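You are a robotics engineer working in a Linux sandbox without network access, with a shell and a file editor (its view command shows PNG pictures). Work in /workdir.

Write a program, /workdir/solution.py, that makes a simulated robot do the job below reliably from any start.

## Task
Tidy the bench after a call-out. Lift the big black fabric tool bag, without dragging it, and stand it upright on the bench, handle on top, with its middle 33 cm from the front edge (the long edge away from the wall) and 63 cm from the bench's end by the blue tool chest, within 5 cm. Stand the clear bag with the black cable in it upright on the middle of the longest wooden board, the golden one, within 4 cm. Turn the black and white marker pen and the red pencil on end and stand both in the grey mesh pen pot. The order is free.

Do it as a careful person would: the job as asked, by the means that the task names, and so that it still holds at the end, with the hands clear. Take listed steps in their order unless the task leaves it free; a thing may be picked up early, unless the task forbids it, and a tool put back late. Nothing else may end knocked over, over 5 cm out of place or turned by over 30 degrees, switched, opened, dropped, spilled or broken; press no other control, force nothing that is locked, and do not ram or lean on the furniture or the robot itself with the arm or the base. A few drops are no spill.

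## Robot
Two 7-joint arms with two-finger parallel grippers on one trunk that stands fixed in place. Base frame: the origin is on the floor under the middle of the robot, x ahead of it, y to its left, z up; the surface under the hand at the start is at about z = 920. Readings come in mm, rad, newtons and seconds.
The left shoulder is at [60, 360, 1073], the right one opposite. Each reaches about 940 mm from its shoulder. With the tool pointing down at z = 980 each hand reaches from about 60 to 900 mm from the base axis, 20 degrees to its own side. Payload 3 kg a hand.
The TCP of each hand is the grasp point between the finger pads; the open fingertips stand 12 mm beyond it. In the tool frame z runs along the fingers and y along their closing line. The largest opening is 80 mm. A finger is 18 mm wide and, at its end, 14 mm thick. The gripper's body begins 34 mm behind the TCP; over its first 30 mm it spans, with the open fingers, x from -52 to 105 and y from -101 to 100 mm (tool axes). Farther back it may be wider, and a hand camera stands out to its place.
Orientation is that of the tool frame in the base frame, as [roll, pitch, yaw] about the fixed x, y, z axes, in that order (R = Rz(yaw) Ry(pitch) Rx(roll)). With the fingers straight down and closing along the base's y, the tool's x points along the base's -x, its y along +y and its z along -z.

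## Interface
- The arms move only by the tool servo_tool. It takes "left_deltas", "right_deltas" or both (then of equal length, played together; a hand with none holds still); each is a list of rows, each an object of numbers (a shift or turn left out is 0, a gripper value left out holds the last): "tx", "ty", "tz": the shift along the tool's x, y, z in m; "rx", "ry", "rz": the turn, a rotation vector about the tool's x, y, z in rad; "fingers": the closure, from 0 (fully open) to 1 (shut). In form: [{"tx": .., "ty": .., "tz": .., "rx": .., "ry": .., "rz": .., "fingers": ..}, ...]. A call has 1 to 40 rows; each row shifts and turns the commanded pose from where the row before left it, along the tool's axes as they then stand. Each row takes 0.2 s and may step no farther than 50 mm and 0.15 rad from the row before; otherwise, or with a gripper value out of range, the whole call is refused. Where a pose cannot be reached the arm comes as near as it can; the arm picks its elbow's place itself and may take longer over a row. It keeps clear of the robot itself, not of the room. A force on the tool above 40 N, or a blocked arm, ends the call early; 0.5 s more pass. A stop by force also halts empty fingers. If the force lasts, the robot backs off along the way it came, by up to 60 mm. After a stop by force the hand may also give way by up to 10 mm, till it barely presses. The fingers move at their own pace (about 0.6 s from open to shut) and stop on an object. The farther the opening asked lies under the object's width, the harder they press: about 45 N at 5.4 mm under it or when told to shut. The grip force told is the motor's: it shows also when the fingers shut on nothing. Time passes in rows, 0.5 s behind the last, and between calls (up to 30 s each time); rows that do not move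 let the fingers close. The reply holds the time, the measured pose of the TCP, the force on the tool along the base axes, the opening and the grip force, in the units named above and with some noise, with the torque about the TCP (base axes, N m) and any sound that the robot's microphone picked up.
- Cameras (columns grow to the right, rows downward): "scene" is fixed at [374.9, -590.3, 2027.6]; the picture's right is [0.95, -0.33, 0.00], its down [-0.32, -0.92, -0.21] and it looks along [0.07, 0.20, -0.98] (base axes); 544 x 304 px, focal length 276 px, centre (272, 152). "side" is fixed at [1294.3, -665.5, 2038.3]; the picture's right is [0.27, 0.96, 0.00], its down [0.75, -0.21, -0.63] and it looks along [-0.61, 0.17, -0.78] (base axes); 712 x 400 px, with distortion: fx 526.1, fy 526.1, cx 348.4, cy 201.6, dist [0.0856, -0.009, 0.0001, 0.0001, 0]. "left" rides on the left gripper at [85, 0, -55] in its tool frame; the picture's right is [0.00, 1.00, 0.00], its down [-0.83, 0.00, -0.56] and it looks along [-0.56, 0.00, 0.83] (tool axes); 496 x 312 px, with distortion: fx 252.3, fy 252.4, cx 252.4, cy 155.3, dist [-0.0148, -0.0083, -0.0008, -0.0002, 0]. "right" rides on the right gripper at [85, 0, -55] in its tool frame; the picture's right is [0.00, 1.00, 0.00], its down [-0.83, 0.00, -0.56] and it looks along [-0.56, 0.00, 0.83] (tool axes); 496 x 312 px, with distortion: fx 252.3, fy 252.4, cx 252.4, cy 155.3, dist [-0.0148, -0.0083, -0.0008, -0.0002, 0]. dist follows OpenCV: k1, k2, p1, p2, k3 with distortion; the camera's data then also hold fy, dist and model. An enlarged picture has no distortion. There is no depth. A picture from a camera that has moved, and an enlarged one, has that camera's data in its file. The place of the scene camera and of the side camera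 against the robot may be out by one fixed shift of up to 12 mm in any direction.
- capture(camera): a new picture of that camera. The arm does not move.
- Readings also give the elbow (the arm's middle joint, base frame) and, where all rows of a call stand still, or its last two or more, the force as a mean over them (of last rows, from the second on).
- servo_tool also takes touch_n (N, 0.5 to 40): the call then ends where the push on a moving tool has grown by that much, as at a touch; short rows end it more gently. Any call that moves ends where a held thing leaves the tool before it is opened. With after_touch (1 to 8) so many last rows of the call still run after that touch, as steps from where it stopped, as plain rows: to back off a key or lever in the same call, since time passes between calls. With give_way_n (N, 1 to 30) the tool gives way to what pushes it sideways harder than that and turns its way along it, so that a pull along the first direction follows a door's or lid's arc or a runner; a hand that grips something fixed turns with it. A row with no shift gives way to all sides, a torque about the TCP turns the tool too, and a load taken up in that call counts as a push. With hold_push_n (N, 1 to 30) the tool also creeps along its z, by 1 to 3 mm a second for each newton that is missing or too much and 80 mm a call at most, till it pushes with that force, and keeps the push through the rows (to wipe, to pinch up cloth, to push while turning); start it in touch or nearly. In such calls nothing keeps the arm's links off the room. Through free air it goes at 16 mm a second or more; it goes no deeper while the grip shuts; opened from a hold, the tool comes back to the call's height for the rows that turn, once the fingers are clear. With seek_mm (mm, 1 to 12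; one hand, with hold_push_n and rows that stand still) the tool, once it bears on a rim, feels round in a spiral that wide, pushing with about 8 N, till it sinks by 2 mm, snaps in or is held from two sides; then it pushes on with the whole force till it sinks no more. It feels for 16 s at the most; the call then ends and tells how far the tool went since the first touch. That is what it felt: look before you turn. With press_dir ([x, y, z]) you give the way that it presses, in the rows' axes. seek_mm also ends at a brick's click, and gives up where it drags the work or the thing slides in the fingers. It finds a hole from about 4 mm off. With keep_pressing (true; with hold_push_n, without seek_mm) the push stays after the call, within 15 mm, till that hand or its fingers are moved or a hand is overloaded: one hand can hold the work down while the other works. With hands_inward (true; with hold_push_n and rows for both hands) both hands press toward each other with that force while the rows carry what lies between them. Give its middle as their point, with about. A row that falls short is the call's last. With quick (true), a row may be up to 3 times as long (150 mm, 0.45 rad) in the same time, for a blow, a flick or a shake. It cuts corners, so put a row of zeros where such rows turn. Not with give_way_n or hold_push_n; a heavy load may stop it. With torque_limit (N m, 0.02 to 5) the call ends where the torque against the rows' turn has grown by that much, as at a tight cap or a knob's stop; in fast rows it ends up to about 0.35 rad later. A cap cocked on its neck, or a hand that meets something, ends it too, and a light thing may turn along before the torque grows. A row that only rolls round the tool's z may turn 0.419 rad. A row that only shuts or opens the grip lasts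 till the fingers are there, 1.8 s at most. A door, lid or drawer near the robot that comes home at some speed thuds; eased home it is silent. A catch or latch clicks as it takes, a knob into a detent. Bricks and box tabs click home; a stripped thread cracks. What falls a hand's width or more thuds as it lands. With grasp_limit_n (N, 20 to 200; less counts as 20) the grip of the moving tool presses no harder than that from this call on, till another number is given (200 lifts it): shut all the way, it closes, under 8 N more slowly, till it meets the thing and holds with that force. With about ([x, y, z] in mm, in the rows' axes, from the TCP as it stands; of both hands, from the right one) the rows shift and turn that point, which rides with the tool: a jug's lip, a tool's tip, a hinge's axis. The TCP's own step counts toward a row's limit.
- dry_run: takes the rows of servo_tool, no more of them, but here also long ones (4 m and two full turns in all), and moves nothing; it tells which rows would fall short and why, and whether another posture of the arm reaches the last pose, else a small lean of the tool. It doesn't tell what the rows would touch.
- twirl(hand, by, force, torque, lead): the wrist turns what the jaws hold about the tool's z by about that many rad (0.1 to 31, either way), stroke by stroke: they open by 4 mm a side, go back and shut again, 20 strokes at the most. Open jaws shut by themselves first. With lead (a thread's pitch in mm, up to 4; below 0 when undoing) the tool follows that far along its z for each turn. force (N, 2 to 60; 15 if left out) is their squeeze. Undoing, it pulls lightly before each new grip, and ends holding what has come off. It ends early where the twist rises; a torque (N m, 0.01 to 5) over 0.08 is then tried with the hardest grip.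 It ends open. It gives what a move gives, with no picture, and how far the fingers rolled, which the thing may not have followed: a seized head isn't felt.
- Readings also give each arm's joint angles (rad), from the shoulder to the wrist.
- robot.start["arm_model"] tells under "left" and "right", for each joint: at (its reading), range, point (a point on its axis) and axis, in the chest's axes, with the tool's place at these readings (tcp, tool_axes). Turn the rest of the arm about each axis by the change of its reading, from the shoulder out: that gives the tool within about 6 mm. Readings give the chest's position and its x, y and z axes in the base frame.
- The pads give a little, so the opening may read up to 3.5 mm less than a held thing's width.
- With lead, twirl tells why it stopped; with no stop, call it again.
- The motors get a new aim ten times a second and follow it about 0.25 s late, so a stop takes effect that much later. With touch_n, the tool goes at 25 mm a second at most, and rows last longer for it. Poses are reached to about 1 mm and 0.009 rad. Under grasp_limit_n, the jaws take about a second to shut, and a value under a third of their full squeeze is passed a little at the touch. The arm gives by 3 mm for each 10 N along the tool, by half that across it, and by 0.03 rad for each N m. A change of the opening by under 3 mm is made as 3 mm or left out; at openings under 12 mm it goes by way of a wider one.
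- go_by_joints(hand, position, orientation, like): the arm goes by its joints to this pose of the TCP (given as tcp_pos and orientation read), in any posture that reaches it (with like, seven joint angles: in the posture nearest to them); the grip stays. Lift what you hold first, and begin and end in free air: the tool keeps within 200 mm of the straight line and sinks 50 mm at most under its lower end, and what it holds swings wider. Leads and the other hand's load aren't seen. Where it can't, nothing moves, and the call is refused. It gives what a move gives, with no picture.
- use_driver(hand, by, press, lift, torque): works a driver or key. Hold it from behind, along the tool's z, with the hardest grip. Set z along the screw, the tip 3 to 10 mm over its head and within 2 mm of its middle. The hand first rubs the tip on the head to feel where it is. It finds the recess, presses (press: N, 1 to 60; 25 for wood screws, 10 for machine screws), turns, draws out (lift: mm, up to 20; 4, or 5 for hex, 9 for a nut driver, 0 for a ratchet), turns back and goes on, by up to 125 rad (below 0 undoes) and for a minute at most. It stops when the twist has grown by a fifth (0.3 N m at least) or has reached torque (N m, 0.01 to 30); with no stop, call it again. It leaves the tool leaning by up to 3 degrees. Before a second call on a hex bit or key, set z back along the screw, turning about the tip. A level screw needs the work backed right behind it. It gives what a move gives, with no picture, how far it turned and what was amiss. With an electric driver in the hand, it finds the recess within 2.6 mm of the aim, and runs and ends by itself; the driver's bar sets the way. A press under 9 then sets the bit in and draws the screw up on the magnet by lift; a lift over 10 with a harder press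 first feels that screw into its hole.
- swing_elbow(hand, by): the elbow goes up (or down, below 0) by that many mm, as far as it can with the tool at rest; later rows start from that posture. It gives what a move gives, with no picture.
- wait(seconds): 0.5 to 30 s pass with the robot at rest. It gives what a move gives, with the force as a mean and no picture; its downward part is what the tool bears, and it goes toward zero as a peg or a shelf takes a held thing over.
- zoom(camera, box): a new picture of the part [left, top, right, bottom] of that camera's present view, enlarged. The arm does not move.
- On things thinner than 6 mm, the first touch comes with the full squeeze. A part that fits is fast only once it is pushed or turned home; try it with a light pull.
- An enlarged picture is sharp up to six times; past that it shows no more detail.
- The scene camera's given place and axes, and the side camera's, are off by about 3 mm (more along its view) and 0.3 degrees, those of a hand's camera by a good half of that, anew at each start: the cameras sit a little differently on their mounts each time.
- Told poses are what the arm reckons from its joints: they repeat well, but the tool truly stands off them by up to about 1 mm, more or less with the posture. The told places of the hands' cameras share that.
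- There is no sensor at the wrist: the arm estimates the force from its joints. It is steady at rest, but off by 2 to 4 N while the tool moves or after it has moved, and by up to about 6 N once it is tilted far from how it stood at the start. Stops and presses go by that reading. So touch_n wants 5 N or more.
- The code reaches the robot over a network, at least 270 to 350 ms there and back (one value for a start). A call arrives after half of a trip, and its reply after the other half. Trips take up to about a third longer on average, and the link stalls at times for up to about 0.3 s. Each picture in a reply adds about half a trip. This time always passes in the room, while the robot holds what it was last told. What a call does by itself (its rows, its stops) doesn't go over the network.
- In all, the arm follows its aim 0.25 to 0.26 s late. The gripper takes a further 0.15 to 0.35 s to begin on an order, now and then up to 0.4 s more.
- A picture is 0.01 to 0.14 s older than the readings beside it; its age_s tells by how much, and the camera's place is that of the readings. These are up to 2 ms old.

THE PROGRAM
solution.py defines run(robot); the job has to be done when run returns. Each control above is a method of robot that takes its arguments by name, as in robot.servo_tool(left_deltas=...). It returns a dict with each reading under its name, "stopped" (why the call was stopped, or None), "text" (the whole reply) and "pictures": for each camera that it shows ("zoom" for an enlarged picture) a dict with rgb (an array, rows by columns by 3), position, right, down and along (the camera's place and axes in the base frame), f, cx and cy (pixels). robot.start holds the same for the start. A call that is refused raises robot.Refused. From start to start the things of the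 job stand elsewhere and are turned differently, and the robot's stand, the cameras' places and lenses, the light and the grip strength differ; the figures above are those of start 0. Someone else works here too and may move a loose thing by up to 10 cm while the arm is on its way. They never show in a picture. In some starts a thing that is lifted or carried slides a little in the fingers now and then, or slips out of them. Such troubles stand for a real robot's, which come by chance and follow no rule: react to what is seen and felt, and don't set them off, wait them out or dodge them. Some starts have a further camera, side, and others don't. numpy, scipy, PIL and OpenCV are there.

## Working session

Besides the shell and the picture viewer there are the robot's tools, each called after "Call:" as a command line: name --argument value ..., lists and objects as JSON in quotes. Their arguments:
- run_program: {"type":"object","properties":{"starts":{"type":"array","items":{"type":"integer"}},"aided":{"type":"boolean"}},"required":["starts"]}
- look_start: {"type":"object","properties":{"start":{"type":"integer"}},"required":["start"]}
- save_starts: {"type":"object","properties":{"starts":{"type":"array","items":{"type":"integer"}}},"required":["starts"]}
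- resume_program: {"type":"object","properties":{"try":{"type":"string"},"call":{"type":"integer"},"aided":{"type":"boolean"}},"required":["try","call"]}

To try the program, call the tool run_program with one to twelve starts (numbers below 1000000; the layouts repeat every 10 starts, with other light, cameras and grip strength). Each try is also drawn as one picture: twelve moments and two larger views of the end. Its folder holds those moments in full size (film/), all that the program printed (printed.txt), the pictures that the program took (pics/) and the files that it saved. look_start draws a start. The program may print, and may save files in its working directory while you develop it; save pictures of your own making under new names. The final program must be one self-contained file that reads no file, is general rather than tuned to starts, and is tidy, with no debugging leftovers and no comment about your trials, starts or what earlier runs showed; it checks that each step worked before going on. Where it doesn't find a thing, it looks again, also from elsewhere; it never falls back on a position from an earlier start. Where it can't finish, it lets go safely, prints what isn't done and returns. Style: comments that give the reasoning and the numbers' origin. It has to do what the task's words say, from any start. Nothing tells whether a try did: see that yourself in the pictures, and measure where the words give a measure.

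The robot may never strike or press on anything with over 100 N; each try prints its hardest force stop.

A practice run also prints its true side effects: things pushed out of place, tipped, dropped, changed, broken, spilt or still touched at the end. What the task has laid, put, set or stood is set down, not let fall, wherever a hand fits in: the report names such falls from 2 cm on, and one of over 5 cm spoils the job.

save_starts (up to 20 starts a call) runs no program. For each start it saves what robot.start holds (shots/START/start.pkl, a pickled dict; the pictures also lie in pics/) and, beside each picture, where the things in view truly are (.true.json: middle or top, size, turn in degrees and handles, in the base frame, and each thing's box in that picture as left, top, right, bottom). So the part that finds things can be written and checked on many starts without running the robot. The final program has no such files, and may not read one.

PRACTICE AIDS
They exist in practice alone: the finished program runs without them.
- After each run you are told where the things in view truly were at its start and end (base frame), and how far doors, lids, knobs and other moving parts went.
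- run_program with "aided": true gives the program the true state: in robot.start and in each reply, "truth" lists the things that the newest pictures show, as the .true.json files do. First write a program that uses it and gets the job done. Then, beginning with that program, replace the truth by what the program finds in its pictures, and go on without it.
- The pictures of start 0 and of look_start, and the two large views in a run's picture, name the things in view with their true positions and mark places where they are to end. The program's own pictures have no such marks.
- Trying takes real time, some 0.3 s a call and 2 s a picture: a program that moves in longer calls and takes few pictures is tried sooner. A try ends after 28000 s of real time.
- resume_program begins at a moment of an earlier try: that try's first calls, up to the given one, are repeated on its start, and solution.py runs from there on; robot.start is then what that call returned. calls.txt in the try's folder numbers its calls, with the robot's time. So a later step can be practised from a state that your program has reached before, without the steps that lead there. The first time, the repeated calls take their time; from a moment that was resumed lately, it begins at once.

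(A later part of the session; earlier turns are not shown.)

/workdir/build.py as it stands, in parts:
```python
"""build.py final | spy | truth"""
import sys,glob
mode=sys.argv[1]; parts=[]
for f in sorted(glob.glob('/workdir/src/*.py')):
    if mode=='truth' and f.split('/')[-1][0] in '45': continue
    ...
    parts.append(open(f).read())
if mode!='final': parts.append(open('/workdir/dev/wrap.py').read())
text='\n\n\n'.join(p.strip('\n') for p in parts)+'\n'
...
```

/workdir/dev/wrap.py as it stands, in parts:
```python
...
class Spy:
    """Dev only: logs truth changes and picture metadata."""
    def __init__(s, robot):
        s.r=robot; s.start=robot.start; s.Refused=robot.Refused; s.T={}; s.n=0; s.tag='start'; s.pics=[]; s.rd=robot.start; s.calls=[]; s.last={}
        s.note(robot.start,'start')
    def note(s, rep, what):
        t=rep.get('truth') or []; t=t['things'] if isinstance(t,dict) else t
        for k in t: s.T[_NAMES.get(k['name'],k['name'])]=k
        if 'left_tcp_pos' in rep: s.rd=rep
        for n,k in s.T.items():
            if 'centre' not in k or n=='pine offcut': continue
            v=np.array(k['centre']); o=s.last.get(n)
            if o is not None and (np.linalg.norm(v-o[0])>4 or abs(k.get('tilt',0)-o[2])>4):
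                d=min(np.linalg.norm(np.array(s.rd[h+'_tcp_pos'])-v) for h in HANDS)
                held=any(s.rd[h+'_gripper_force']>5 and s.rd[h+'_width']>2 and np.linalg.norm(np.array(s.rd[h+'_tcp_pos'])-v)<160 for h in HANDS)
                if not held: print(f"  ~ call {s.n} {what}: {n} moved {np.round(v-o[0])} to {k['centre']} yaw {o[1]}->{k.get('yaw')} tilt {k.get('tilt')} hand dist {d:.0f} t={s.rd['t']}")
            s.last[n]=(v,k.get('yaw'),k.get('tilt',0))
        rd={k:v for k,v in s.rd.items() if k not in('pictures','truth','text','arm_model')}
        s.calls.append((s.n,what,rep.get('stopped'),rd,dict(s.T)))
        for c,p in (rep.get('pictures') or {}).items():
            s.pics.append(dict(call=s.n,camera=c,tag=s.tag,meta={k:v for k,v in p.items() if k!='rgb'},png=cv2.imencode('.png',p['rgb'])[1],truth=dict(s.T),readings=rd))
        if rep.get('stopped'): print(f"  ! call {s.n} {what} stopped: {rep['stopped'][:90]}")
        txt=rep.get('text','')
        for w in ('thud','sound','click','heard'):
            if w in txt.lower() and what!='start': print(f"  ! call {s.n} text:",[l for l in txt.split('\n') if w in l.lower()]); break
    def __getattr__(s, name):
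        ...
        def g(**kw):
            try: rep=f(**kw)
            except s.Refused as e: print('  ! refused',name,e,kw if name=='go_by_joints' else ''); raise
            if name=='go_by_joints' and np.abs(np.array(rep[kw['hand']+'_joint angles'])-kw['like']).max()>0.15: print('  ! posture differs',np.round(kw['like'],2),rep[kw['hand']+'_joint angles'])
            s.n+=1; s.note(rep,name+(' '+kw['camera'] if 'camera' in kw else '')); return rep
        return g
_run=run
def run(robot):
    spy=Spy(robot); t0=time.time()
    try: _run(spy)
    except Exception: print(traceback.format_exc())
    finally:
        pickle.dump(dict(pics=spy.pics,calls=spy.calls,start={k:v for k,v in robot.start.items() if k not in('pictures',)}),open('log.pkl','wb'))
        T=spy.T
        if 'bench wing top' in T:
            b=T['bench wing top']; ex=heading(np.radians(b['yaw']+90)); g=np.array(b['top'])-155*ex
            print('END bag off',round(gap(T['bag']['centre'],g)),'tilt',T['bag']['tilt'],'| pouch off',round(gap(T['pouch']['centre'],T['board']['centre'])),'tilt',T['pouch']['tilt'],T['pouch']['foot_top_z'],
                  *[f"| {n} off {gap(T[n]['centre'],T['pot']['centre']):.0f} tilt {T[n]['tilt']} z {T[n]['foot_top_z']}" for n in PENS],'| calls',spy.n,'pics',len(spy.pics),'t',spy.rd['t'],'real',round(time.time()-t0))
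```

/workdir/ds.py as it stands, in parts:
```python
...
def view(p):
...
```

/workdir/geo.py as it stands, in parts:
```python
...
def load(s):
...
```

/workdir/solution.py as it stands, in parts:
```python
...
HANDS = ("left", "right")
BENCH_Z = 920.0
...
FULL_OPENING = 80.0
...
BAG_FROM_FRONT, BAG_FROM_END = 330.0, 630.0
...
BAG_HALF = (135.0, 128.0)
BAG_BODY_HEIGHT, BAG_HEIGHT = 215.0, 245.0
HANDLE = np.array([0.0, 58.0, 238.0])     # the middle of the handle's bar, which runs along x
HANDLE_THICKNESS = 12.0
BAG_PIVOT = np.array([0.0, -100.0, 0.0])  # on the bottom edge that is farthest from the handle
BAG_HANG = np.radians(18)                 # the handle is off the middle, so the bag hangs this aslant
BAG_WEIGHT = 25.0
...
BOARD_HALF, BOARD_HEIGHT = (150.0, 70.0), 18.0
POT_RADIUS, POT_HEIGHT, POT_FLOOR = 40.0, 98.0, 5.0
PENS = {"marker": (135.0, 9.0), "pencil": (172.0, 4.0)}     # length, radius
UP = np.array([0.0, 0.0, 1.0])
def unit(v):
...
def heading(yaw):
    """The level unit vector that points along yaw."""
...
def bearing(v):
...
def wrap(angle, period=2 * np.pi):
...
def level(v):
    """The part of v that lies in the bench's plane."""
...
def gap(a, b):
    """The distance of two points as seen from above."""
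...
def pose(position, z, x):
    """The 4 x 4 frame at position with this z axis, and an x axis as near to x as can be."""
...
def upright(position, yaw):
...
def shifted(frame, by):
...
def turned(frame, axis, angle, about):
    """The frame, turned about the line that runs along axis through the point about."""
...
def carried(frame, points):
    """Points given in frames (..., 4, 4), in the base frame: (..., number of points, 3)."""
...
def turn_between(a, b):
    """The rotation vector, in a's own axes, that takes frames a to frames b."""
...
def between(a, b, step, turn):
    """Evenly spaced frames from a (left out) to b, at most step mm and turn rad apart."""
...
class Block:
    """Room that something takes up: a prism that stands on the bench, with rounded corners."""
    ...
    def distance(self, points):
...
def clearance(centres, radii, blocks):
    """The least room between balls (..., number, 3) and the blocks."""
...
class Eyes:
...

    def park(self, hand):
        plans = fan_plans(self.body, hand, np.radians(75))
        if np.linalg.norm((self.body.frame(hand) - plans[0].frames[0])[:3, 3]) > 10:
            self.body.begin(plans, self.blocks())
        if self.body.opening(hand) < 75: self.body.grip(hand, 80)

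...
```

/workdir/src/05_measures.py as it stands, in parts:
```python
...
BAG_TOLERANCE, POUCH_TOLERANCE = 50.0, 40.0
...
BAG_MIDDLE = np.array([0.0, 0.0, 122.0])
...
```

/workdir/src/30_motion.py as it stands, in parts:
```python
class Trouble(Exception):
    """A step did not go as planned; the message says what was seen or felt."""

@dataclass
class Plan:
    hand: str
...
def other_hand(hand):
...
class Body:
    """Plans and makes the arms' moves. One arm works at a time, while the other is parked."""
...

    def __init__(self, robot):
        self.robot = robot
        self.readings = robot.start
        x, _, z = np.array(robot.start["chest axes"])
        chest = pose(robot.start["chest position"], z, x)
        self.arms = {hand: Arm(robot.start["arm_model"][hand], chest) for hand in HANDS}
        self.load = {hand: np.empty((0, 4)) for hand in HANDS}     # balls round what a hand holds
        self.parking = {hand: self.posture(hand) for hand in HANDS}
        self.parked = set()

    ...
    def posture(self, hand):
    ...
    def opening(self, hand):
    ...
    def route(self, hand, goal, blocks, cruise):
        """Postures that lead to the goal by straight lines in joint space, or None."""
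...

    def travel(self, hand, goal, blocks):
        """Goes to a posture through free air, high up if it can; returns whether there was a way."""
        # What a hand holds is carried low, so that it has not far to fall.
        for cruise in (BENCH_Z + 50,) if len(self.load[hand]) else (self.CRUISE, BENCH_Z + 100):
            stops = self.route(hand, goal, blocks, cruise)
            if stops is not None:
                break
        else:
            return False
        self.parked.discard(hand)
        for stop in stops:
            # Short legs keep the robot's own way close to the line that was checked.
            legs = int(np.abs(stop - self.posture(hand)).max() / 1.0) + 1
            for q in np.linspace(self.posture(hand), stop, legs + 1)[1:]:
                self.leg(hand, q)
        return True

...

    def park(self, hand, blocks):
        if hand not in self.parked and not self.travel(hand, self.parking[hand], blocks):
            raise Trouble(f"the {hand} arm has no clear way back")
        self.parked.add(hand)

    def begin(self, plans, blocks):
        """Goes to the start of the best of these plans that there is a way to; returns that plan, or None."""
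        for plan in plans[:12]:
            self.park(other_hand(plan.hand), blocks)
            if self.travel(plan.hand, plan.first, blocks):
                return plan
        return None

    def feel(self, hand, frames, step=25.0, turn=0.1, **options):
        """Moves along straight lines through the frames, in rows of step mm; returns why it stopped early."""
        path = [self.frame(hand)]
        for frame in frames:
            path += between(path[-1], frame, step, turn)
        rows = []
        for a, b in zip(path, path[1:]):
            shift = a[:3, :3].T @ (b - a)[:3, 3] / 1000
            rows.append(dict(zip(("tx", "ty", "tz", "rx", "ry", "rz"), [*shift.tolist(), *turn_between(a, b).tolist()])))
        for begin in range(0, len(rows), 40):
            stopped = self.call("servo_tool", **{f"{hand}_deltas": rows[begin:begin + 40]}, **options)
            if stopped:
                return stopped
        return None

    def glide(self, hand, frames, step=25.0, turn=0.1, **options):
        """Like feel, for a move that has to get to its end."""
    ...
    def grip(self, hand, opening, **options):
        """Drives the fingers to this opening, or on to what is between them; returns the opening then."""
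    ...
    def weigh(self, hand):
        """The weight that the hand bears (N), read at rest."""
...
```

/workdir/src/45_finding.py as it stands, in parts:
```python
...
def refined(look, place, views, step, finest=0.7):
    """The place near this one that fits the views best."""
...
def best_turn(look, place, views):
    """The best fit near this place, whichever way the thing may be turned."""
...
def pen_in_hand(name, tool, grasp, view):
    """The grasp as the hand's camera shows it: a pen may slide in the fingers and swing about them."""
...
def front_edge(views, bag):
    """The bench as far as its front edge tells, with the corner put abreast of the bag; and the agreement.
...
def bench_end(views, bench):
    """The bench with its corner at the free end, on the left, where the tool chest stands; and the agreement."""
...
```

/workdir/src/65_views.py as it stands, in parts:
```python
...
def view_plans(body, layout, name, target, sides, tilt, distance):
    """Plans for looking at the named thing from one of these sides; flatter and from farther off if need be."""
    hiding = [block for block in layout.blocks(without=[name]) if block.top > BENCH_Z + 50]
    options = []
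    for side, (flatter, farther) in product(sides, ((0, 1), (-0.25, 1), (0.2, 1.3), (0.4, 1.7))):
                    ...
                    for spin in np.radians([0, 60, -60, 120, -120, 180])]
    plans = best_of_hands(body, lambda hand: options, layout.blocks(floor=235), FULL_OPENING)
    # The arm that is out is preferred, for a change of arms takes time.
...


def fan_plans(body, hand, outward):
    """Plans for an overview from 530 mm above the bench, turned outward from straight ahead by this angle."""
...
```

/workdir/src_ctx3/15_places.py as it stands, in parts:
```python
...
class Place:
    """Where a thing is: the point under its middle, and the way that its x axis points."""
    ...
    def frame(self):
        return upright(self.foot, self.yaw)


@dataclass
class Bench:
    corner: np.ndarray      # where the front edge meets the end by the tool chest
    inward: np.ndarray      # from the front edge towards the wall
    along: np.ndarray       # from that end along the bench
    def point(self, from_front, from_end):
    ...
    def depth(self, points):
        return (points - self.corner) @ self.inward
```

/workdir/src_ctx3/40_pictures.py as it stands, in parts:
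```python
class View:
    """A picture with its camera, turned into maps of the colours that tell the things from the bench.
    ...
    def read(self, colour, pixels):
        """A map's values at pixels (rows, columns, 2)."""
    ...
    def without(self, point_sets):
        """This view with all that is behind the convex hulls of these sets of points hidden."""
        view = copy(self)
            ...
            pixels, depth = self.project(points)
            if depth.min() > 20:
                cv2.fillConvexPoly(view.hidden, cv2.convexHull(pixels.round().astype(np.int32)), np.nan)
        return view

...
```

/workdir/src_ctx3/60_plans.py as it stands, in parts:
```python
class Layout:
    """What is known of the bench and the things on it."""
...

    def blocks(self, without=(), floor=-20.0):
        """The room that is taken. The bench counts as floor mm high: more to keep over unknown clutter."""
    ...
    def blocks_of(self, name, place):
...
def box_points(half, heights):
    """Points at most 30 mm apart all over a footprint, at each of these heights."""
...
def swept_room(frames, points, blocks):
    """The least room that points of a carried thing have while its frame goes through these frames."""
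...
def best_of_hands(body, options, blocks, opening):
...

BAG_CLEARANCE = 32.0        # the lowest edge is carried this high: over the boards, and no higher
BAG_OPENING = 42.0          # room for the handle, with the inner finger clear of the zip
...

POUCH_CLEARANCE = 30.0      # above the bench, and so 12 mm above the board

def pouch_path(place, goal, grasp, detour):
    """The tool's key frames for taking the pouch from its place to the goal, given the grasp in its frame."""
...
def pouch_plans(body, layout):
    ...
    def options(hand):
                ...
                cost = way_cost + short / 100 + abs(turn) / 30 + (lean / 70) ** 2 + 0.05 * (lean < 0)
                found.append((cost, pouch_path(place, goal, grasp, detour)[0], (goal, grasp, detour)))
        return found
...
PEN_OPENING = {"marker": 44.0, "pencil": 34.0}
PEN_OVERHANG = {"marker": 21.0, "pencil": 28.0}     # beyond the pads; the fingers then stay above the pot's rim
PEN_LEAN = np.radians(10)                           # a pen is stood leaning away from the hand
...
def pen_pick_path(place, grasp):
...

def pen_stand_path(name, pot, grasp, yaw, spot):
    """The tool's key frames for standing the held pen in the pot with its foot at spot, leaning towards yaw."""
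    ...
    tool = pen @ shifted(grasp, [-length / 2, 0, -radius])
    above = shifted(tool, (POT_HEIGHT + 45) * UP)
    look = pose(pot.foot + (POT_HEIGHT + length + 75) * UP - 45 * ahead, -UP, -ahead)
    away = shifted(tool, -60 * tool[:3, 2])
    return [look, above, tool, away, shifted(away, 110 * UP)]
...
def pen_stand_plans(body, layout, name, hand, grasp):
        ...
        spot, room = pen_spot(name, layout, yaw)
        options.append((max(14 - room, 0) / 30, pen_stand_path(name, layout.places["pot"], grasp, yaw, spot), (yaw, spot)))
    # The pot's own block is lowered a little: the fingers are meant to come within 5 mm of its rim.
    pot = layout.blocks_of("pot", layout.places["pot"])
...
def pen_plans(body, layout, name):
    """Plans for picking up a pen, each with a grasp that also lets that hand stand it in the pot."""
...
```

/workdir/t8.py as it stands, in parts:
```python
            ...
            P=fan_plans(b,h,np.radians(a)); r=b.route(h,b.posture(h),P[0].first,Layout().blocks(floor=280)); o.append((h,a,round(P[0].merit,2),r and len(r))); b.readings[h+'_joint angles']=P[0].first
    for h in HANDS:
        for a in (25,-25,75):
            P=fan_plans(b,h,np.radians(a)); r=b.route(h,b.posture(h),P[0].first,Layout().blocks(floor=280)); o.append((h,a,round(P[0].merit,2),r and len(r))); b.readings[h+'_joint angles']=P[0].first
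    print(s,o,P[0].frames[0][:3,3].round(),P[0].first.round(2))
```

```bash
cd /workdir && python - <<'E'
def sub(path, old, new, count=1):
    s=open(path).read(); assert old in s, (path, old[:60]); open(path,'w').write(s.replace(old,new,count))
p='src/30_motion.py'
sub(p,'''    def __init__(self, robot):
        self.robot = robot
''','''    def __init__(self, robot, layout):
        self.robot, self.layout = robot, layout
''')
sub(p,'''    def travel(self, hand, goal, blocks):
        """Goes to a posture through free air, high up if it can; returns whether there was a way."""
        # What a hand holds is carried low, so that it has not far to fall.
        for cruise in (BENCH_Z + 50,) if len(self.load[hand]) else (self.CRUISE, BENCH_Z + 100):
            stops = self.route(hand, goal, blocks, cruise)
''','''    def travel(self, hand, goal):
        """Goes to a posture through free air, high up if it can; returns whether there was a way."""
        # What a hand holds is carried low, so that it has not far to fall.
        for cruise in (BENCH_Z,) if len(self.load[hand]) else (self.CRUISE, BENCH_Z):
            stops = self.route(hand, goal, self.layout.blocks(floor=30 if len(self.load[hand]) else 100), cruise)
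''')
sub(p,'''    def park(self, hand, blocks):
        if hand not in self.parked and not self.travel(hand, self.parking[hand], blocks):''','''    def park(self, hand):
        if hand not in self.parked and not self.travel(hand, self.parking[hand]):''')
sub(p,'''    def begin(self, plans, blocks):''','''    def begin(self, plans):''')
sub(p,'''            self.park(other_hand(plan.hand), blocks)
            if self.travel(plan.hand, plan.first, blocks):''','''            self.park(other_hand(plan.hand))
            if self.travel(plan.hand, plan.first):''')
sub(p,'''    def feel(self, hand, frames, step=25.0, turn=0.1, **options):
        """Moves along straight lines through the frames, in rows of step mm; returns why it stopped early."""
        path''','''    def rows(self, hand, frames, step, turn):
        """The servo's rows for straight lines through the frames, at most step mm and turn rad each."""
        path''')
sub(p,'''*turn_between(a, b).tolist()])))
''','''*turn_between(a, b).tolist()])))
        return rows

    def feel(self, hand, frames, step=25.0, turn=0.1, **options):
        """Moves through the frames; returns why it stopped early, if it did."""
        rows = self.rows(hand, frames, step, turn)
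''')
sub('src/40_pictures.py','''            if depth.min() > 20:
                cv2.fillConvexPoly(view.hidden, cv2.convexHull(pixels.round().astype(np.int32)), np.nan)''',
'''            if np.any(depth > 20):
                cv2.fillConvexPoly(view.hidden, cv2.convexHull(pixels[depth > 20].round().astype(np.int32)), np.nan)''')
sub('src/15_places.py','''        return (points - self.corner) @ self.inward
''','''        return (points - self.corner) @ self.inward

    @property
    def work_area(self):
        """The bench's free wing, up to the clutter along the wall."""
        return Block(self.point(380, 750), bearing(self.inward), (390, 750), BENCH_Z + BAG_HEIGHT)
''')
sub('src/15_places.py','''        return upright(self.foot, self.yaw)
''','''        return upright(self.foot, self.yaw)

    @property
    def surroundings(self):
        """Where the thing may be after someone has moved it."""
        return Block(self.foot, 0.0, (130, 130), BENCH_Z + BAG_HEIGHT)
''')
p='src/60_plans.py'
sub(p,'''    def blocks(self, without=(), floor=-20.0):''','''    def ground(self, name, point):
        """The point on the bench, or on the board, that the named thing would stand on there."""
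        on_board = name != "board" and "board" in self.places and self.blocks_of(
            "board", self.places["board"])[0].distance(level(point) + BENCH_Z * UP) < 0
        return level(point) + (BENCH_Z + BOARD_HEIGHT * on_board) * UP

    def blocks(self, without=(), floor=-20.0):''')
s=open(p).read()
a=s.index('BAG_CLEARANCE = '); b=s.index('POUCH_CLEARANCE =')
s=s[:a]+'''BAG_CLEARANCE = 30.0        # the lowest edge is carried this high: over the boards, and no higher
BAG_OPENING = 44.0          # room for the handle, with the inner finger clear of the zip
BAG_ADVANCE = 54.0          # as it is set down, it rolls this far towards its handle's side


def bag_path(place, goal, grasp, detour):
    """The key frames of the tool and of the bag, from its place to the goal, given the grasp in the bag's frame.

    Pulled straight up, the bag would swing under its handle and so be dragged. The hand therefore
    rises inward and tips with it, such that the bag's middle goes straight up.
    """
    tipping = [turned(np.eye(4), [1, 0, 0], angle, BAG_MIDDLE) for angle in np.linspace(0, BAG_HANG, 4)]
    tipping = [shifted(tip, -carried(tip, [BAG_PIVOT])[0, 2] * UP) for tip in tipping]
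    hanging = shifted(tipping[-1], BAG_CLEARANCE * UP)
    landing = Place(goal.foot - BAG_ADVANCE * goal.frame[:3, 1], goal.yaw)
    midway = upright((place.foot + landing.foot) / 2 + detour, (place.yaw + goal.yaw) / 2)
    bag = ([place.frame @ tip for tip in tipping] + [frame @ hanging for frame in (place.frame, midway, landing.frame)]
           + [landing.frame @ tipping[-1], goal.frame])
    tool = [frame @ grasp for frame in bag]
    hover = shifted(tool[0], -80 * tool[0][:3, 2])
    away = shifted(tool[-1], -70 * tool[-1][:3, 2])
    return [hover] + tool + [away], bag


def bag_plans(body, layout):
    place, bench = layout.places["bag"], layout.bench
    tall = [block for block in layout.blocks(without=["bag"]) if block.top > BENCH_Z + BAG_CLEARANCE]
    flat = [block for name in ("board", *PENS) if name in layout.places
            for block in layout.blocks_of(name, layout.places[name])]
    outline = np.vstack([box_points(BAG_HALF, [0]), box_points((125, 105), [130])])
    begins_with = min(swept_room([place.frame], outline, tall), 25)
    square = place.yaw + wrap(bearing(bench.inward) - place.yaw, np.pi / 2)
    carries = []
    # At the goal a pale board lies 30 mm behind the bag, and a brush touches its corner. So it is stood
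    # square to the bench, 16 mm forward and 16 mm away from the end: half of what the task allows.
    for quarters, swerve in product((0, 1, -1, 2, -2), (0, 70)):
        goal = Place(bench.point(BAG_FROM_FRONT - 16, BAG_FROM_END + 16), square + quarters * np.pi / 2)
        detour = -swerve * bench.inward
        room = swept_room(bag_path(place, goal, np.eye(4), detour)[1], outline, tall)
        footing = float(clearance(carried(goal.frame, box_points(BAG_HALF, [0])), 0.0, flat))
        if room > min(begins_with - 3, 8) and footing > 0:
            carries.append((0.15 * abs(quarters) + swerve / 700 + max(begins_with - room, 0) / 40, goal, detour))
    options = []
    # The fingers come down square to the handle's flats; the hand may lean along the bar for more reach.
    for lean, side, (cost, goal, detour) in product((0, 15, -15, 30, -30), (1, -1), carries):
        grasp = turned(pose(HANDLE, -UP, np.array([side, 0.0, 0.0])), [0, 1, 0], np.radians(lean), HANDLE)
        options.append((cost + abs(lean) / 200, bag_path(place, goal, grasp, detour)[0], goal))
    return best_of_hands(body, lambda hand: options, layout.blocks(without=["bag"], floor=150), BAG_OPENING)


'''+s[b:]
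s=s.replace("found.append((cost, pouch_path(place, goal, grasp, detour)[0], (goal, grasp, detour)))","found.append((cost, pouch_path(place, goal, grasp, detour)[0], (goal, grasp)))")
s=s.replace('''    above = shifted(tool, (POT_HEIGHT + 45) * UP)
    look = pose(pot.foot + (POT_HEIGHT + length + 75) * UP - 45 * ahead, -UP, -ahead)
''','''    above = shifted(tool, (POT_HEIGHT + 50) * UP)
    # The pot is looked at from one side, for the held pen hides the middle of the picture.
    look = pose(pot.foot + (POT_HEIGHT + length + 55) * UP - 45 * ahead + side * np.cross(UP, ahead), -UP, -ahead)
''').replace("def pen_stand_path(name, pot, grasp, yaw, spot):","def pen_stand_path(name, pot, grasp, yaw, spot, side):")
s=s.replace('''        options.append((max(14 - room, 0) / 30, pen_stand_path(name, layout.places["pot"], grasp, yaw, spot), (yaw, spot)))
''','''        options += [(max(14 - room, 0) / 30, pen_stand_path(name, layout.places["pot"], grasp, yaw, spot, side), None)
                    for side in (75, -75)]
''')
open(p,'w').write(s)
sub('src/65_views.py','layout.blocks(floor=235)','layout.blocks(floor=BAG_HEIGHT)')
E
cat > src/68_eyes.py <<'E'
class Eyes:
    """Finds the bench and the things on it, and keeps the layout up to date."""

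    def __init__(self, body, layout):
        self.body, self.layout = body, layout
        self.overview = []      # views of all the bench; they are dropped when something has moved

    def picture(self, camera):
        picture = self.body.robot.capture(camera=camera)["pictures"][camera]
        return View(picture, self.body.opening(camera) if camera in HANDS else None)

    def unhidden(self, name, views):
        """The views without what the other tall things take up in them."""
        hulls = []
        for other, place in self.layout.places.items():
            if other != name and other in ("bag", "pouch", "pot"):
                corners = LOOKS[other].corners
                hulls.append(carried(place.frame, corners + 0.15 * (corners - corners.mean(0))))
        return [view.without(hulls) for view in views]

    def look_at(self, name, target, count, tilt, distance, sides=np.radians(np.arange(0, 360, 30))):
        """Up to count views of the target, from sides that lie well apart."""
        views = []
        while len(views) < count:
            plan = self.body.begin(view_plans(self.body, self.layout, name, target, sides, np.radians(tilt), distance))
            if plan is None:
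                break
            views.append(self.picture(plan.hand))
            sides = [side for side in sides if abs(wrap(side - plan.detail)) > 1.0]
        return views

    def survey(self):
        """Takes a new overview: by all cameras while the arms are parked, and then a fan of views by each hand."""
        for hand in sorted(HANDS, key=lambda hand: -abs(self.body.frame(hand)[1, 3])):
            self.body.parking[hand] = fan_plans(self.body, hand, np.radians(75))[0].first
            self.body.park(hand)
        self.overview = [self.picture(camera) for camera in self.cameras]
        for hand, outward in product(HANDS, np.radians([25, -25])):
            if self.body.begin(fan_plans(self.body, hand, outward)):
                self.overview.append(self.picture(hand))

    def sweep(self):
        """Adds views from right above the work area to the overview, for what hides behind the bag."""
        for from_end, from_front in product((450, 750, 1050, 1350), (150, 500)):
            self.overview += self.look_at(None, self.layout.bench.point(from_front, from_end), 1, 15, 480)

    def find_bench(self):
        """Measures the front edge and the end. The bag is the thing to start from: big, and black on the wood."""
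        self.survey()
        in_reach = Block(np.array([620.0, 0.0, BENCH_Z]), 0.0, (500, 1100), BENCH_Z + BAG_HEIGHT)
        for bag in search(LOOKS["bag"], self.overview, in_reach):
            self.layout.places["bag"] = bag
            bench, agreed = front_edge(self.unhidden(None, self.overview), bag.foot)
            if agreed > 0.2:
                break
        else:
            raise Trouble("the bench's front edge is not to be seen")
        for looks in range(4):
            bench, agreed = bench_end([view for view in self.unhidden(None, self.overview) if view.on_hand], bench)
            if agreed > 0.4 and looks:
                self.layout.bench = bench
                return
            # A close look at the corner; where none was seen, farther and farther to the left.
            from_end = 60 if agreed > 0.4 else -bench.corner @ bench.along - 500 - 300 * looks
            self.overview += self.look_at(None, bench.point(150, from_end), 1, 25, 520, [bearing(bench.along)])
        raise Trouble("the bench's end is not to be seen")

    def examine(self, name, guess):
        """Looks closely at the guess; if the thing is there, it goes into the layout, and the views are returned."""
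        look = LOOKS[name]
        views = self.unhidden(name, self.look_at(name, guess.foot + look.corners[:, 2].max() / 2 * UP, *look.close))
        for fit in search(look, views, guess.surroundings)[:1] if views else []:
            ground = self.layout.ground(name, fit.foot)
            if ground[2] != fit.foot[2]:
                fit = best_turn(look, Place(ground, fit.yaw), views)
            if fit.score >= look.enough:
                self.layout.places[name] = fit
                return views
        return None

    def find(self, name):
        """Places a thing by close looks: where it was last, or else at the likeliest places in ever more views."""
        if name in self.layout.places:
            # It may have been moved between two of the views, so a second set is taken.
            for _ in range(2):
                views = self.examine(name, self.layout.places[name])
                if views:
                    return views
            del self.layout.places[name]
            self.overview = []
        for more_views in (self.survey if not self.overview else None, self.sweep):
            if more_views:
                more_views()
            for guess in search(LOOKS[name], self.unhidden(name, self.overview), self.layout.bench.work_area):
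                views = self.examine(name, guess)
                if views:
                    return views
        self.overview = []
        raise Trouble(f"the {name} is not to be seen")

    def glance(self, hand, name):
        """Where one picture shows a thing, at or near its known place; None if it does not show it."""
        look, last = LOOKS[name], self.layout.places[name]
        held = [centre + side * radius * way for *centre, radius in self.body.load[hand]
                for side, way in product((1, -1), np.eye(3))]
        views = self.unhidden(name, [self.picture(hand).without([carried(self.body.frame(hand), held)] if held else [])])
        seen = refined(look, last, views, 4)
        for other in search(look, views, last.surroundings):
            if gap(other.foot, seen.foot) > 12 and other.score > seen.score + 0.04:
                seen = other
        return seen if seen.score >= look.enough else None

    def check_pot(self):
        """Looks into the pot and notes which pens stand in it."""
        views = self.find("pot")
        self.layout.potted = {}
        for name in PENS:
            if name not in self.layout.places:
                ends, agreed = pen_in_pot(name, self.layout.places["pot"], views)
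                if agreed >= 0.2:
                    self.layout.potted[name] = ends
E
python - <<'E'
s=open('/workdir/src/68_eyes.py').read()
s=s.replace('''        self.overview = []      # views''','''        self.cameras = list(body.robot.start["pictures"])
        self.overview = []      # views''')
open('/workdir/src/68_eyes.py','w').write(s)
E
cat > src/70_job.py <<'E'
class Job:
    """The four steps. Each is checked afterwards, and may be tried again from whatever state it has left."""

    def __init__(self, robot):
        self.layout = Layout()
        self.body = Body(robot, self.layout)
        self.eyes = Eyes(self.body, self.layout)
        self.unsure = set(LOOKS)        # the things that have to be looked at before their places are used

    # ---- what the steps share

    def make_sure(self, *names):
        for name in names:
            if name in self.unsure:
                self.eyes.check_pot() if name == "pot" else self.eyes.find(name)
                self.unsure.discard(name)

    def begin(self, plans, name):
        plan = self.body.begin(plans)
        if plan is None:
            raise Trouble(f"no way to handle the {name} was found")
        self.body.glide(plan.hand, plan.frames[:1])
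        return plan

    def last_look(self, hand, name):
        """Checks that nobody has moved a thing since it was placed, and returns its place as seen now."""
        known, seen = self.layout.places[name], self.eyes.glance(hand, name)
        if seen is None or gap(seen.foot, known.foot) > 12 or abs(wrap(seen.yaw - known.yaw)) > 0.25:
            raise Trouble(f"the {name} is no longer where it was seen")
        return seen

    def take(self, hand, name, least, most, force=200):
        """Shuts the fingers, and checks by their opening that they have the right thing."""
        width = self.body.grip(hand, 0, grasp_limit_n=force)
        if not least < width < most:
            raise Trouble(f"the fingers shut to {width:.0f} mm, which is not the {name}")
        return width

    def release(self, hand, opening, away):
        """Opens the fingers and draws them off towards the frame away, without taking anything along."""
        body = self.body
        body.grip(hand, opening)
        body.load[hand] = np.empty((0, 4))
        for _ in range(5):
            start = body.frame(hand)
            if not body.feel(hand, [shifted(start, 35 * unit((away - start)[:3, 3]))], step=5, touch_n=8):
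                body.feel(hand, [away], step=12)
                return
            # Something has caught on a finger: go back, give way to the side, and open wider.
            body.feel(hand, [shifted(start, 6 * unit(level(body.force(hand)) + 1e-6))], step=3)
            body.grip(hand, min(body.opening(hand) + 12, FULL_OPENING))
        raise Caught(f"the {hand} hand is caught")

    # ---- the tool bag

    def move_bag(self):
        body = self.body
        self.make_sure("bag")
        plan = self.begin(bag_plans(body, self.layout), "bag")
        hand, (hover, hold, *lifting, midway, over, _, standing, away) = plan.hand, plan.frames
        body.grip(hand, BAG_OPENING)
        self.last_look(hand, "bag")
        try:
            body.glide(hand, [shifted(hold, -35 * hold[:3, 2])], step=10, touch_n=10)
            body.glide(hand, [hold], step=4, touch_n=10)
            self.take(hand, "bag's handle", HANDLE_THICKNESS - 5, HANDLE_THICKNESS + 5)
            tare = body.force(hand)
            body.glide(hand, lifting, step=4, turn=0.03)
            weight = body.weigh(hand) + tare[2]
            if abs(weight - BAG_WEIGHT) > 9:
                raise Trouble(f"the hand bears {weight:.0f} N, which is not the hanging bag")
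            body.glide(hand, [midway, over], step=8, turn=0.04)
            self.layout.places["bag"] = plan.detail
        finally:
            if body.opening(hand) > 4 and body.weigh(hand) > 12:
                self.stand_bag(hand, np.linalg.inv(lifting[-1]) @ hold, tare)
            frame = body.frame(hand)
            self.release(hand, BAG_OPENING + 10, shifted(frame, -70 * frame[:3, 2]))

    def stand_bag(self, hand, untipping, tare):
        """Sets the hanging bag down: on to its low edge, and then over on that edge till it stands flat.

        untipping turns the tool from how it carries the bag to how it holds it standing. The bag is soft,
        so the way is felt: the hand keeps half of the weight, and yields to the side.
        """
        body = self.body
        standing = body.frame(hand) @ untipping
        out = -unit(level(standing[:3, 1]) * np.sign(body.frame(hand)[2, 1]) * -1)
        body.feel(hand, [shifted(body.frame(hand), -(BAG_CLEARANCE + 25) * UP)], step=1.4, touch_n=5)
        touched = body.frame(hand)[:3, 3]
        for _ in range(16):
            frame, force = body.frame(hand), body.force(hand) - tare
            height = frame[2, 3] - BENCH_Z
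            flat = height < HANDLE[2] + 2 or (height < HANDLE[2] + 14 and force @ out < -4.5)
            if flat or (frame[:3, 3] - touched) @ out > 100:
                break
            # The handle goes round the edge, which is 295 mm from it.
            ahead = unit(height * out - np.sqrt(max(295 ** 2 - height ** 2, 90 ** 2)) * UP)
            step = (8 * ahead + np.clip(0.2 * (force[2] + BAG_WEIGHT / 2), -3, 3) * UP
                    + np.clip(0.5 * force @ out, -3, 3) * out)
            frame[:3, :3] = between(frame, standing, np.inf, 0.03)[0][:3, :3]
            if body.feel(hand, [shifted(frame, step)], step=4):
                break
        for _ in range(6):
            force = body.force(hand) - tare
            if -force[2] < 3 and abs(force @ out) < 4:
                break
            body.feel(hand, [shifted(body.frame(hand), 0.2 * force[2] * UP + 0.3 * (force @ out) * out)], step=2)

    # ---- the pouch

    def move_pouch(self):
        body, layout = self.body, self.layout
        self.make_sure("board", "pouch")
        plan = self.begin(pouch_plans(body, layout), "pouch")
        hand, (hover, near, hold, lifted, midway, over, down, away) = plan.hand, plan.frames
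        goal, grasp = plan.detail
        self.last_look(hand, "pouch")
        passed = []
        try:
            body.glide(hand, [near], step=12, touch_n=8)
            self.last_look(hand, "pouch")
            body.glide(hand, [hold], step=4, touch_n=6)
            # A harder grip squeezes the wedge out of the fingers.
            width = self.take(hand, "pouch", 55, 76, force=20)
            for frame in [lifted] + between(lifted, midway, 60, 0.4) + between(midway, over, 60, 0.4):
                # It narrows by 0.6 mm for each mm that it slides down, and the hand rises by as much.
                passed.append(shifted(frame, np.clip((width - body.opening(hand)) / 0.6, 0, 25) * UP))
                body.glide(hand, passed[-1:], step=10, turn=0.05)
                if body.opening(hand) < 45:
                    raise Trouble("the pouch has slipped out")
            layout.places["pouch"] = Place(goal.foot + (POUCH_CLEARANCE - BOARD_HEIGHT) * UP, goal.yaw)
            board = self.eyes.glance(hand, "board")
            if board and gap(board.foot, layout.places["board"].foot) > 30:
                raise Trouble("the board is no longer where it was seen")
            passed, hold = [], down
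        finally:
            # After trouble on the way it goes back to where it came from.
            if 45 < body.opening(hand) < 76:
                body.feel(hand, passed[::-1], step=10, turn=0.05)
                body.feel(hand, [shifted(hold, -6 * UP)], step=1.5, touch_n=5)
            frame = body.frame(hand)
            layout.places["pouch"] = Place(layout.ground("pouch", (frame @ np.linalg.inv(grasp))[:3, 3]), goal.yaw)
            self.release(hand, FULL_OPENING, shifted(frame, -90 * frame[:3, 2]))

    # ---- the pens

    def pot_pen(self, name):
        body, layout = self.body, self.layout
        self.make_sure("pot", name)
        plan = self.begin(pen_plans(body, layout, name), name)
        hand, (end, grasp) = plan.hand, plan.detail
        body.grip(hand, PEN_OPENING[name])
        try:
            for height, step in ((35, 15), (0, 2.5)):
                lying = layout.places[name] = self.last_look(hand, name)
                hover, hold, lifted = pen_pick_path(Place(lying.foot, lying.yaw + end * np.pi), grasp)
                if body.feel(hand, [shifted(hold, height * UP)], step=step, touch_n=8) and body.frame(hand)[2, 3] > hold[2, 3] + 4:
                    raise Trouble(f"the hand met something above the {name}")
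            self.take(hand, name, *PEN_WIDTH[name])
            grasp = np.linalg.inv(Place(lying.foot, lying.yaw + end * np.pi).frame) @ body.frame(hand)
            body.glide(hand, [lifted], step=12)
        except Trouble:
            self.release(hand, PEN_OPENING[name], shifted(body.frame(hand), 120 * UP))
            raise
        del layout.places[name]
        picked = body.posture(hand)
        try:
            self.stand_pen(hand, name, grasp)
        except Trouble:
            if body.opening(hand) < PEN_WIDTH[name][0]:
                self.release(hand, PEN_OPENING[name], shifted(body.frame(hand), 60 * UP))
            elif len(body.load[hand]) and body.travel(hand, picked):
                # It is laid back where it came from.
                body.feel(hand, [lifted, shifted(hold, 35 * UP)], step=12, touch_n=8)
                body.feel(hand, [hold], step=2.5, touch_n=8)
                layout.places[name] = lying
                self.release(hand, PEN_OPENING[name], lifted)
            raise

    def stand_pen(self, hand, name, grasp):
        """Stands the held pen in the pot."""
        body, layout = self.body, self.layout
        length, radius = PENS[name]
        for _ in range(4):
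            axis = carried(np.linalg.inv(grasp), np.linspace((-length / 2, 0, radius), (length / 2, 0, radius), 8))
            body.load[hand] = np.column_stack([axis, np.full(len(axis), radius + 5)])
            plan = self.begin(pen_stand_plans(body, layout, name, hand, grasp), name)
            print('  pen in hand', *pen_in_hand(name, body.frame(hand), grasp, self.eyes.picture(hand))[1:])
            known, pot = layout.places["pot"], self.eyes.glance(hand, "pot")
            if pot is None:
                raise Trouble("the pot is no longer where it was seen")
            layout.move_pot(pot)
            if gap(pot.foot, known.foot) > 15:
                continue
            look, above, inside, away, up = shifted(plan.frames, pot.foot - known.foot)
            # With the fingers 180 mm above the bench the camera has the pot in view once more.
            half_in = shifted(inside, (BENCH_Z + 180 - inside[2, 3]) * UP)
            body.glide(hand, [above], step=15, turn=0.07)
            stopped = body.feel(hand, [half_in], step=5, touch_n=6)
            seen = self.eyes.glance(hand, "pot")
            if not stopped and seen and gap(seen.foot, pot.foot) < 20:
                body.feel(hand, [shifted(inside, 14 * UP)], step=5, touch_n=6)
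                body.feel(hand, [shifted(inside, -10 * UP)], step=1.5, touch_n=5)
                if body.frame(hand)[2, 3] < inside[2, 3] + 18 and body.opening(hand) > PEN_WIDTH[name][0]:
                    layout.potted[name] = tuple(carried(body.frame(hand), axis[[-1, 0]]))
                    self.release(hand, PEN_OPENING[name], away)
                    body.feel(hand, [up])
                    return
            body.glide(hand, [above], step=10)
        raise Trouble(f"the {name} does not go into the pot")

    # ---- the whole job

    def undone(self):
        """What is left to do, going by the last looks."""
        places, bench = self.layout.places, self.layout.bench
        done = set(self.layout.potted) - self.unsure
        if "bag" not in self.unsure and gap(places["bag"].foot, bench.point(BAG_FROM_FRONT, BAG_FROM_END)) < BAG_TOLERANCE - 8:
            done.add("bag")
        if not {"pouch", "board"} & self.unsure and gap(places["pouch"].foot, places["board"].foot) < POUCH_TOLERANCE - 8:
            done.add("pouch")
        return [name for name in ("bag", "pouch", *PENS) if name not in done]

    def attempt(self, action, *arguments):
        try:
            action(*arguments)
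        except (Trouble, self.body.robot.Refused) as trouble:
            print(f"Trouble: {trouble}")

    def look_over(self, *names):
        """Looks at these things anew."""
        self.unsure.update(names)
        for name in names:
            if name in self.layout.potted:
                self.unsure.discard(name)
            else:
                self.attempt(self.make_sure, name)

    def step(self, name):
        involved = {"bag": ["bag"], "pouch": ["board", "pouch"]}.get(name, ["pot", name])
        self.attempt({"bag": self.move_bag, "pouch": self.move_pouch}.get(name, lambda: self.pot_pen(name)))
        for hand in HANDS:
            if self.body.opening(hand) < FULL_OPENING - 4:
                self.body.grip(hand, FULL_OPENING)
        self.eyes.overview = []
        self.look_over(*involved)

    def run(self):
        for _ in range(3):
            if self.layout.bench is None:
                self.attempt(self.eyes.find_bench)
        self.look_over(*LOOKS)
        for name in ("bag", "pouch", *PENS) * 3:
            if name in self.undone():
                self.step(name)
        for hand in HANDS:
            self.attempt(self.body.park, hand)
        print("Not done:", self.undone())


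def run(robot):
    Job(robot).run()
E
python - <<'E'
def sub(path, old, new, count=1):
    s=open(path).read(); assert old in s, (path, old[:60]); open(path,'w').write(s.replace(old,new,count))
import os; os.chdir('/workdir')
sub('src/30_motion.py','''@dataclass
class Plan:''','''class Caught(Exception):
    """A hand cannot get free, so the arms must not move on."""


@dataclass
class Plan:''')
sub('src/60_plans.py','''    def ground(self''','''    def move_pot(self, place):
        """Gives the pot a new place, and takes the pens in it along."""
        shift, self.places["pot"] = place.foot - self.places["pot"].foot, place
        self.potted = {name: (low + shift, top + shift) for name, (low, top) in self.potted.items()}

    def ground(self''')
sub('src/60_plans.py','''PEN_OVERHANG =''','''PEN_WIDTH = {"marker": (13.0, 22.0), "pencil": (3.5, 10.0)}     # what the opening may read on it
PEN_OVERHANG =''')
sub('src/70_job.py','''        out = -unit(level(standing[:3, 1]) * np.sign(body.frame(hand)[2, 1]) * -1)
''','''        out = unit(level(standing[:3, 1])) * np.sign(body.frame(hand)[2, 1])
''')
E
cat > dev/hooks.py <<'E'
def _err(job_robot,name,place):
    t=job_robot.T.get(name)
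    if t is None or place is None: return 'none'
    look=LOOKS[name]; e=np.linalg.inv(upright(np.array(t['centre'][:2]+[920.]),np.radians(t['yaw'])))@np.append(place.foot,1)
    return f"{e[0]:.0f},{e[1]:.0f},{np.degrees(wrap(place.yaw-np.radians(t['yaw']),look.period)) if look.period else 0:.0f}° s{place.score:.2f}"
def _hook(cls,meth,after=None,tag=None):
    old=getattr(cls,meth)
    def new(self,*a,**k):
        spy=self.body.robot
        if tag: spy.tag=tag(*a)
        r=old(self,*a,**k)
        if after: after(self,spy,r,*a)
        return r
    setattr(cls,meth,new)
_last={}
_search=search
def search(look,views,area):
    r=_search(look,views,area); _last['r']=r; return r
def _ex(self,spy,r,name,guess):
    f=self.layout.places[name] if r else (_last['r'] or [None])[0]
    print(f"  c{spy.n} examine {name} guess[{_err(spy,name,guess)}] -> {'ok' if r else 'NO'} [{_err(spy,name,f)}] n={len(r or [])}")
_hook(Eyes,'examine',_ex,lambda n,g:'examine '+n)
_hook(Eyes,'glance',lambda s,spy,r,h,n:print(f"  c{spy.n} glance {n} [{_err(spy,n,r)}]"),lambda h,n:'glance '+n)
_hook(Eyes,'survey',lambda s,spy,r:print(f"  c{spy.n} survey"),lambda:'survey')
_hook(Eyes,'sweep',lambda s,spy,r:print(f"  c{spy.n} sweep"),lambda:'sweep')
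def _fb(self,spy,r):
    b=spy.T.get('bench wing top')
    if b: 
        g=np.array(b['top'])-155*heading(np.radians(b['yaw']+90)); print(f"  c{spy.n} bench goal error {gap(self.layout.bench.point(330,630),g):.0f}")
_hook(Eyes,'find_bench',_fb)
_pip=pen_in_pot
def pen_in_pot(name,pot,views):
    r=_pip(name,pot,views); t=_SPY[0].T.get(name)
    print(f"  pen_in_pot {name} s{r[1]:.2f}", t and f"err {np.round((r[0][0]+r[0][1])/2-t['centre'])} true off {gap(t['centre'],pot.foot):.0f}"); return r
_hook(Job,'take',lambda s,spy,r,h,n,*a:print(f"  c{spy.n} take {n} {h} w={r} F={s.body.readings[h+'_gripper_force']}"))
_begin=Job.begin
def _b(self,plans,name):
    p=_begin(self,plans,name); print(f"  c{self.body.robot.n} begin {name} {p.hand} merit {p.merit:.2f} t={self.body.readings['t']:.0f}"); return p
Job.begin=_b
E
python - <<'E'
import os; os.chdir('/workdir')
s=open('dev/wrap.py').read()
s=s.replace("    spy=Spy(robot); t0=time.time()","    spy=Spy(robot); _SPY.append(spy); t0=time.time()").replace("_run=run\n","_SPY=[]\n_run=run\n")
# quiet touch stops, log held slides
s=s.replace('''        if rep.get('stopped'): print(f"  ! call {s.n} {what} stopped: {rep['stopped'][:90]}")''','''        if rep.get('stopped') and not s.touch: print(f"  ! call {s.n} {what} stopped: {rep['stopped'][:110]}")
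        elif rep.get('stopped') and 'held' in rep['stopped']: print(f"  ! call {s.n} {what} stopped: {rep['stopped'][:110]}")''')
s=s.replace("s.calls=[]; s.last={}","s.calls=[]; s.last={}; s.touch=False; s.rel={}")
s=s.replace("            try: rep=f(**kw)","            s.touch='touch_n' in kw\n            try: rep=f(**kw)")
s=s.replace("            s.last[n]=(v,","""            for h in HANDS:
                tcp=np.array(s.rd[h+'_tcp_pos'])
                if 'left_tcp_pos' in rep and n in ('pouch','marker','pencil'):
                    if s.rd[h+'_gripper_force']>5 and s.rd[h+'_width']>2 and np.linalg.norm(tcp-v)<130:
                        rel=Rotation.from_euler('xyz',s.rd[h+'_orientation']).inv().apply(v-tcp); o2=s.rel.get((h,n))
                        if o2 is not None and np.linalg.norm(rel-o2)>3.5: print(f"  ~ call {s.n} {n} in hand {o2.round()} -> {rel.round()} w {s.rd[h+'_width']}")
                        if o2 is None or np.linalg.norm(rel-o2)>3.5: s.rel[h,n]=rel
                    else: s.rel.pop((h,n),None)
            s.last[n]=(v,""")
s=s.replace("if not held: print(","if not held and not (n=='bag' and d<140): print(")
open('dev/wrap.py','w').write(s)
s=open('build.py').read()
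s=s.replace("if mode!='final': parts.append(open('/workdir/dev/wrap.py').read())","if mode=='spy': parts.append(open('/workdir/dev/hooks.py').read())\nif mode!='final': parts.append(open('/workdir/dev/wrap.py').read())")
open('build.py','w').write(s)
E
python build.py spy; python - <<'E'
exec(open('/workdir/solution.py').read())
# sign check of 'out' in stand_bag
for side in (1,-1):
  for lean in (0,30):
    grasp = turned(pose(HANDLE, -UP, np.array([side, 0.0, 0.0])), [0, 1, 0], np.radians(lean), HANDLE)
    P=Place(np.array([500,0,920.]),0.7); fr=bag_path(P,P,grasp,np.zeros(3))[0]; hover, hold, *lifting, midway, over, _, standing, away=fr
    st=over@np.linalg.inv(lifting[-1])@hold
    print(unit(level(st[:3,1]))*np.sign(over[2,1]),P.frame[:3,1])
E
```

```text
1672 lines
[-0.64421769  0.76484219  0.        ] [-0.64421769  0.76484219  0.        ]
[-0.64421769  0.76484219  0.        ] [-0.64421769  0.76484219  0.        ]
[-0.64421769  0.76484219  0.        ] [-0.64421769  0.76484219  0.        ]
[-0.64421769  0.76484219  0.        ] [-0.64421769  0.76484219  0.        ]
```

```bash
cd /workdir && python - <<'E'
def sub(path, old, new, count=1):
    s=open(path).read(); assert old in s, (path, old[:60]); open(path,'w').write(s.replace(old,new,count))
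sub('src/70_job.py','''        self.last_look(hand, "bag")
''','''        self.last_look(hand, "bag")
        tare = body.force(hand)
''')
sub('src/70_job.py','''            tare = body.force(hand)
            body.glide(hand, lifting''','''            body.glide(hand, lifting''')
E
python build.py spy
```

```text
1672 lines
```

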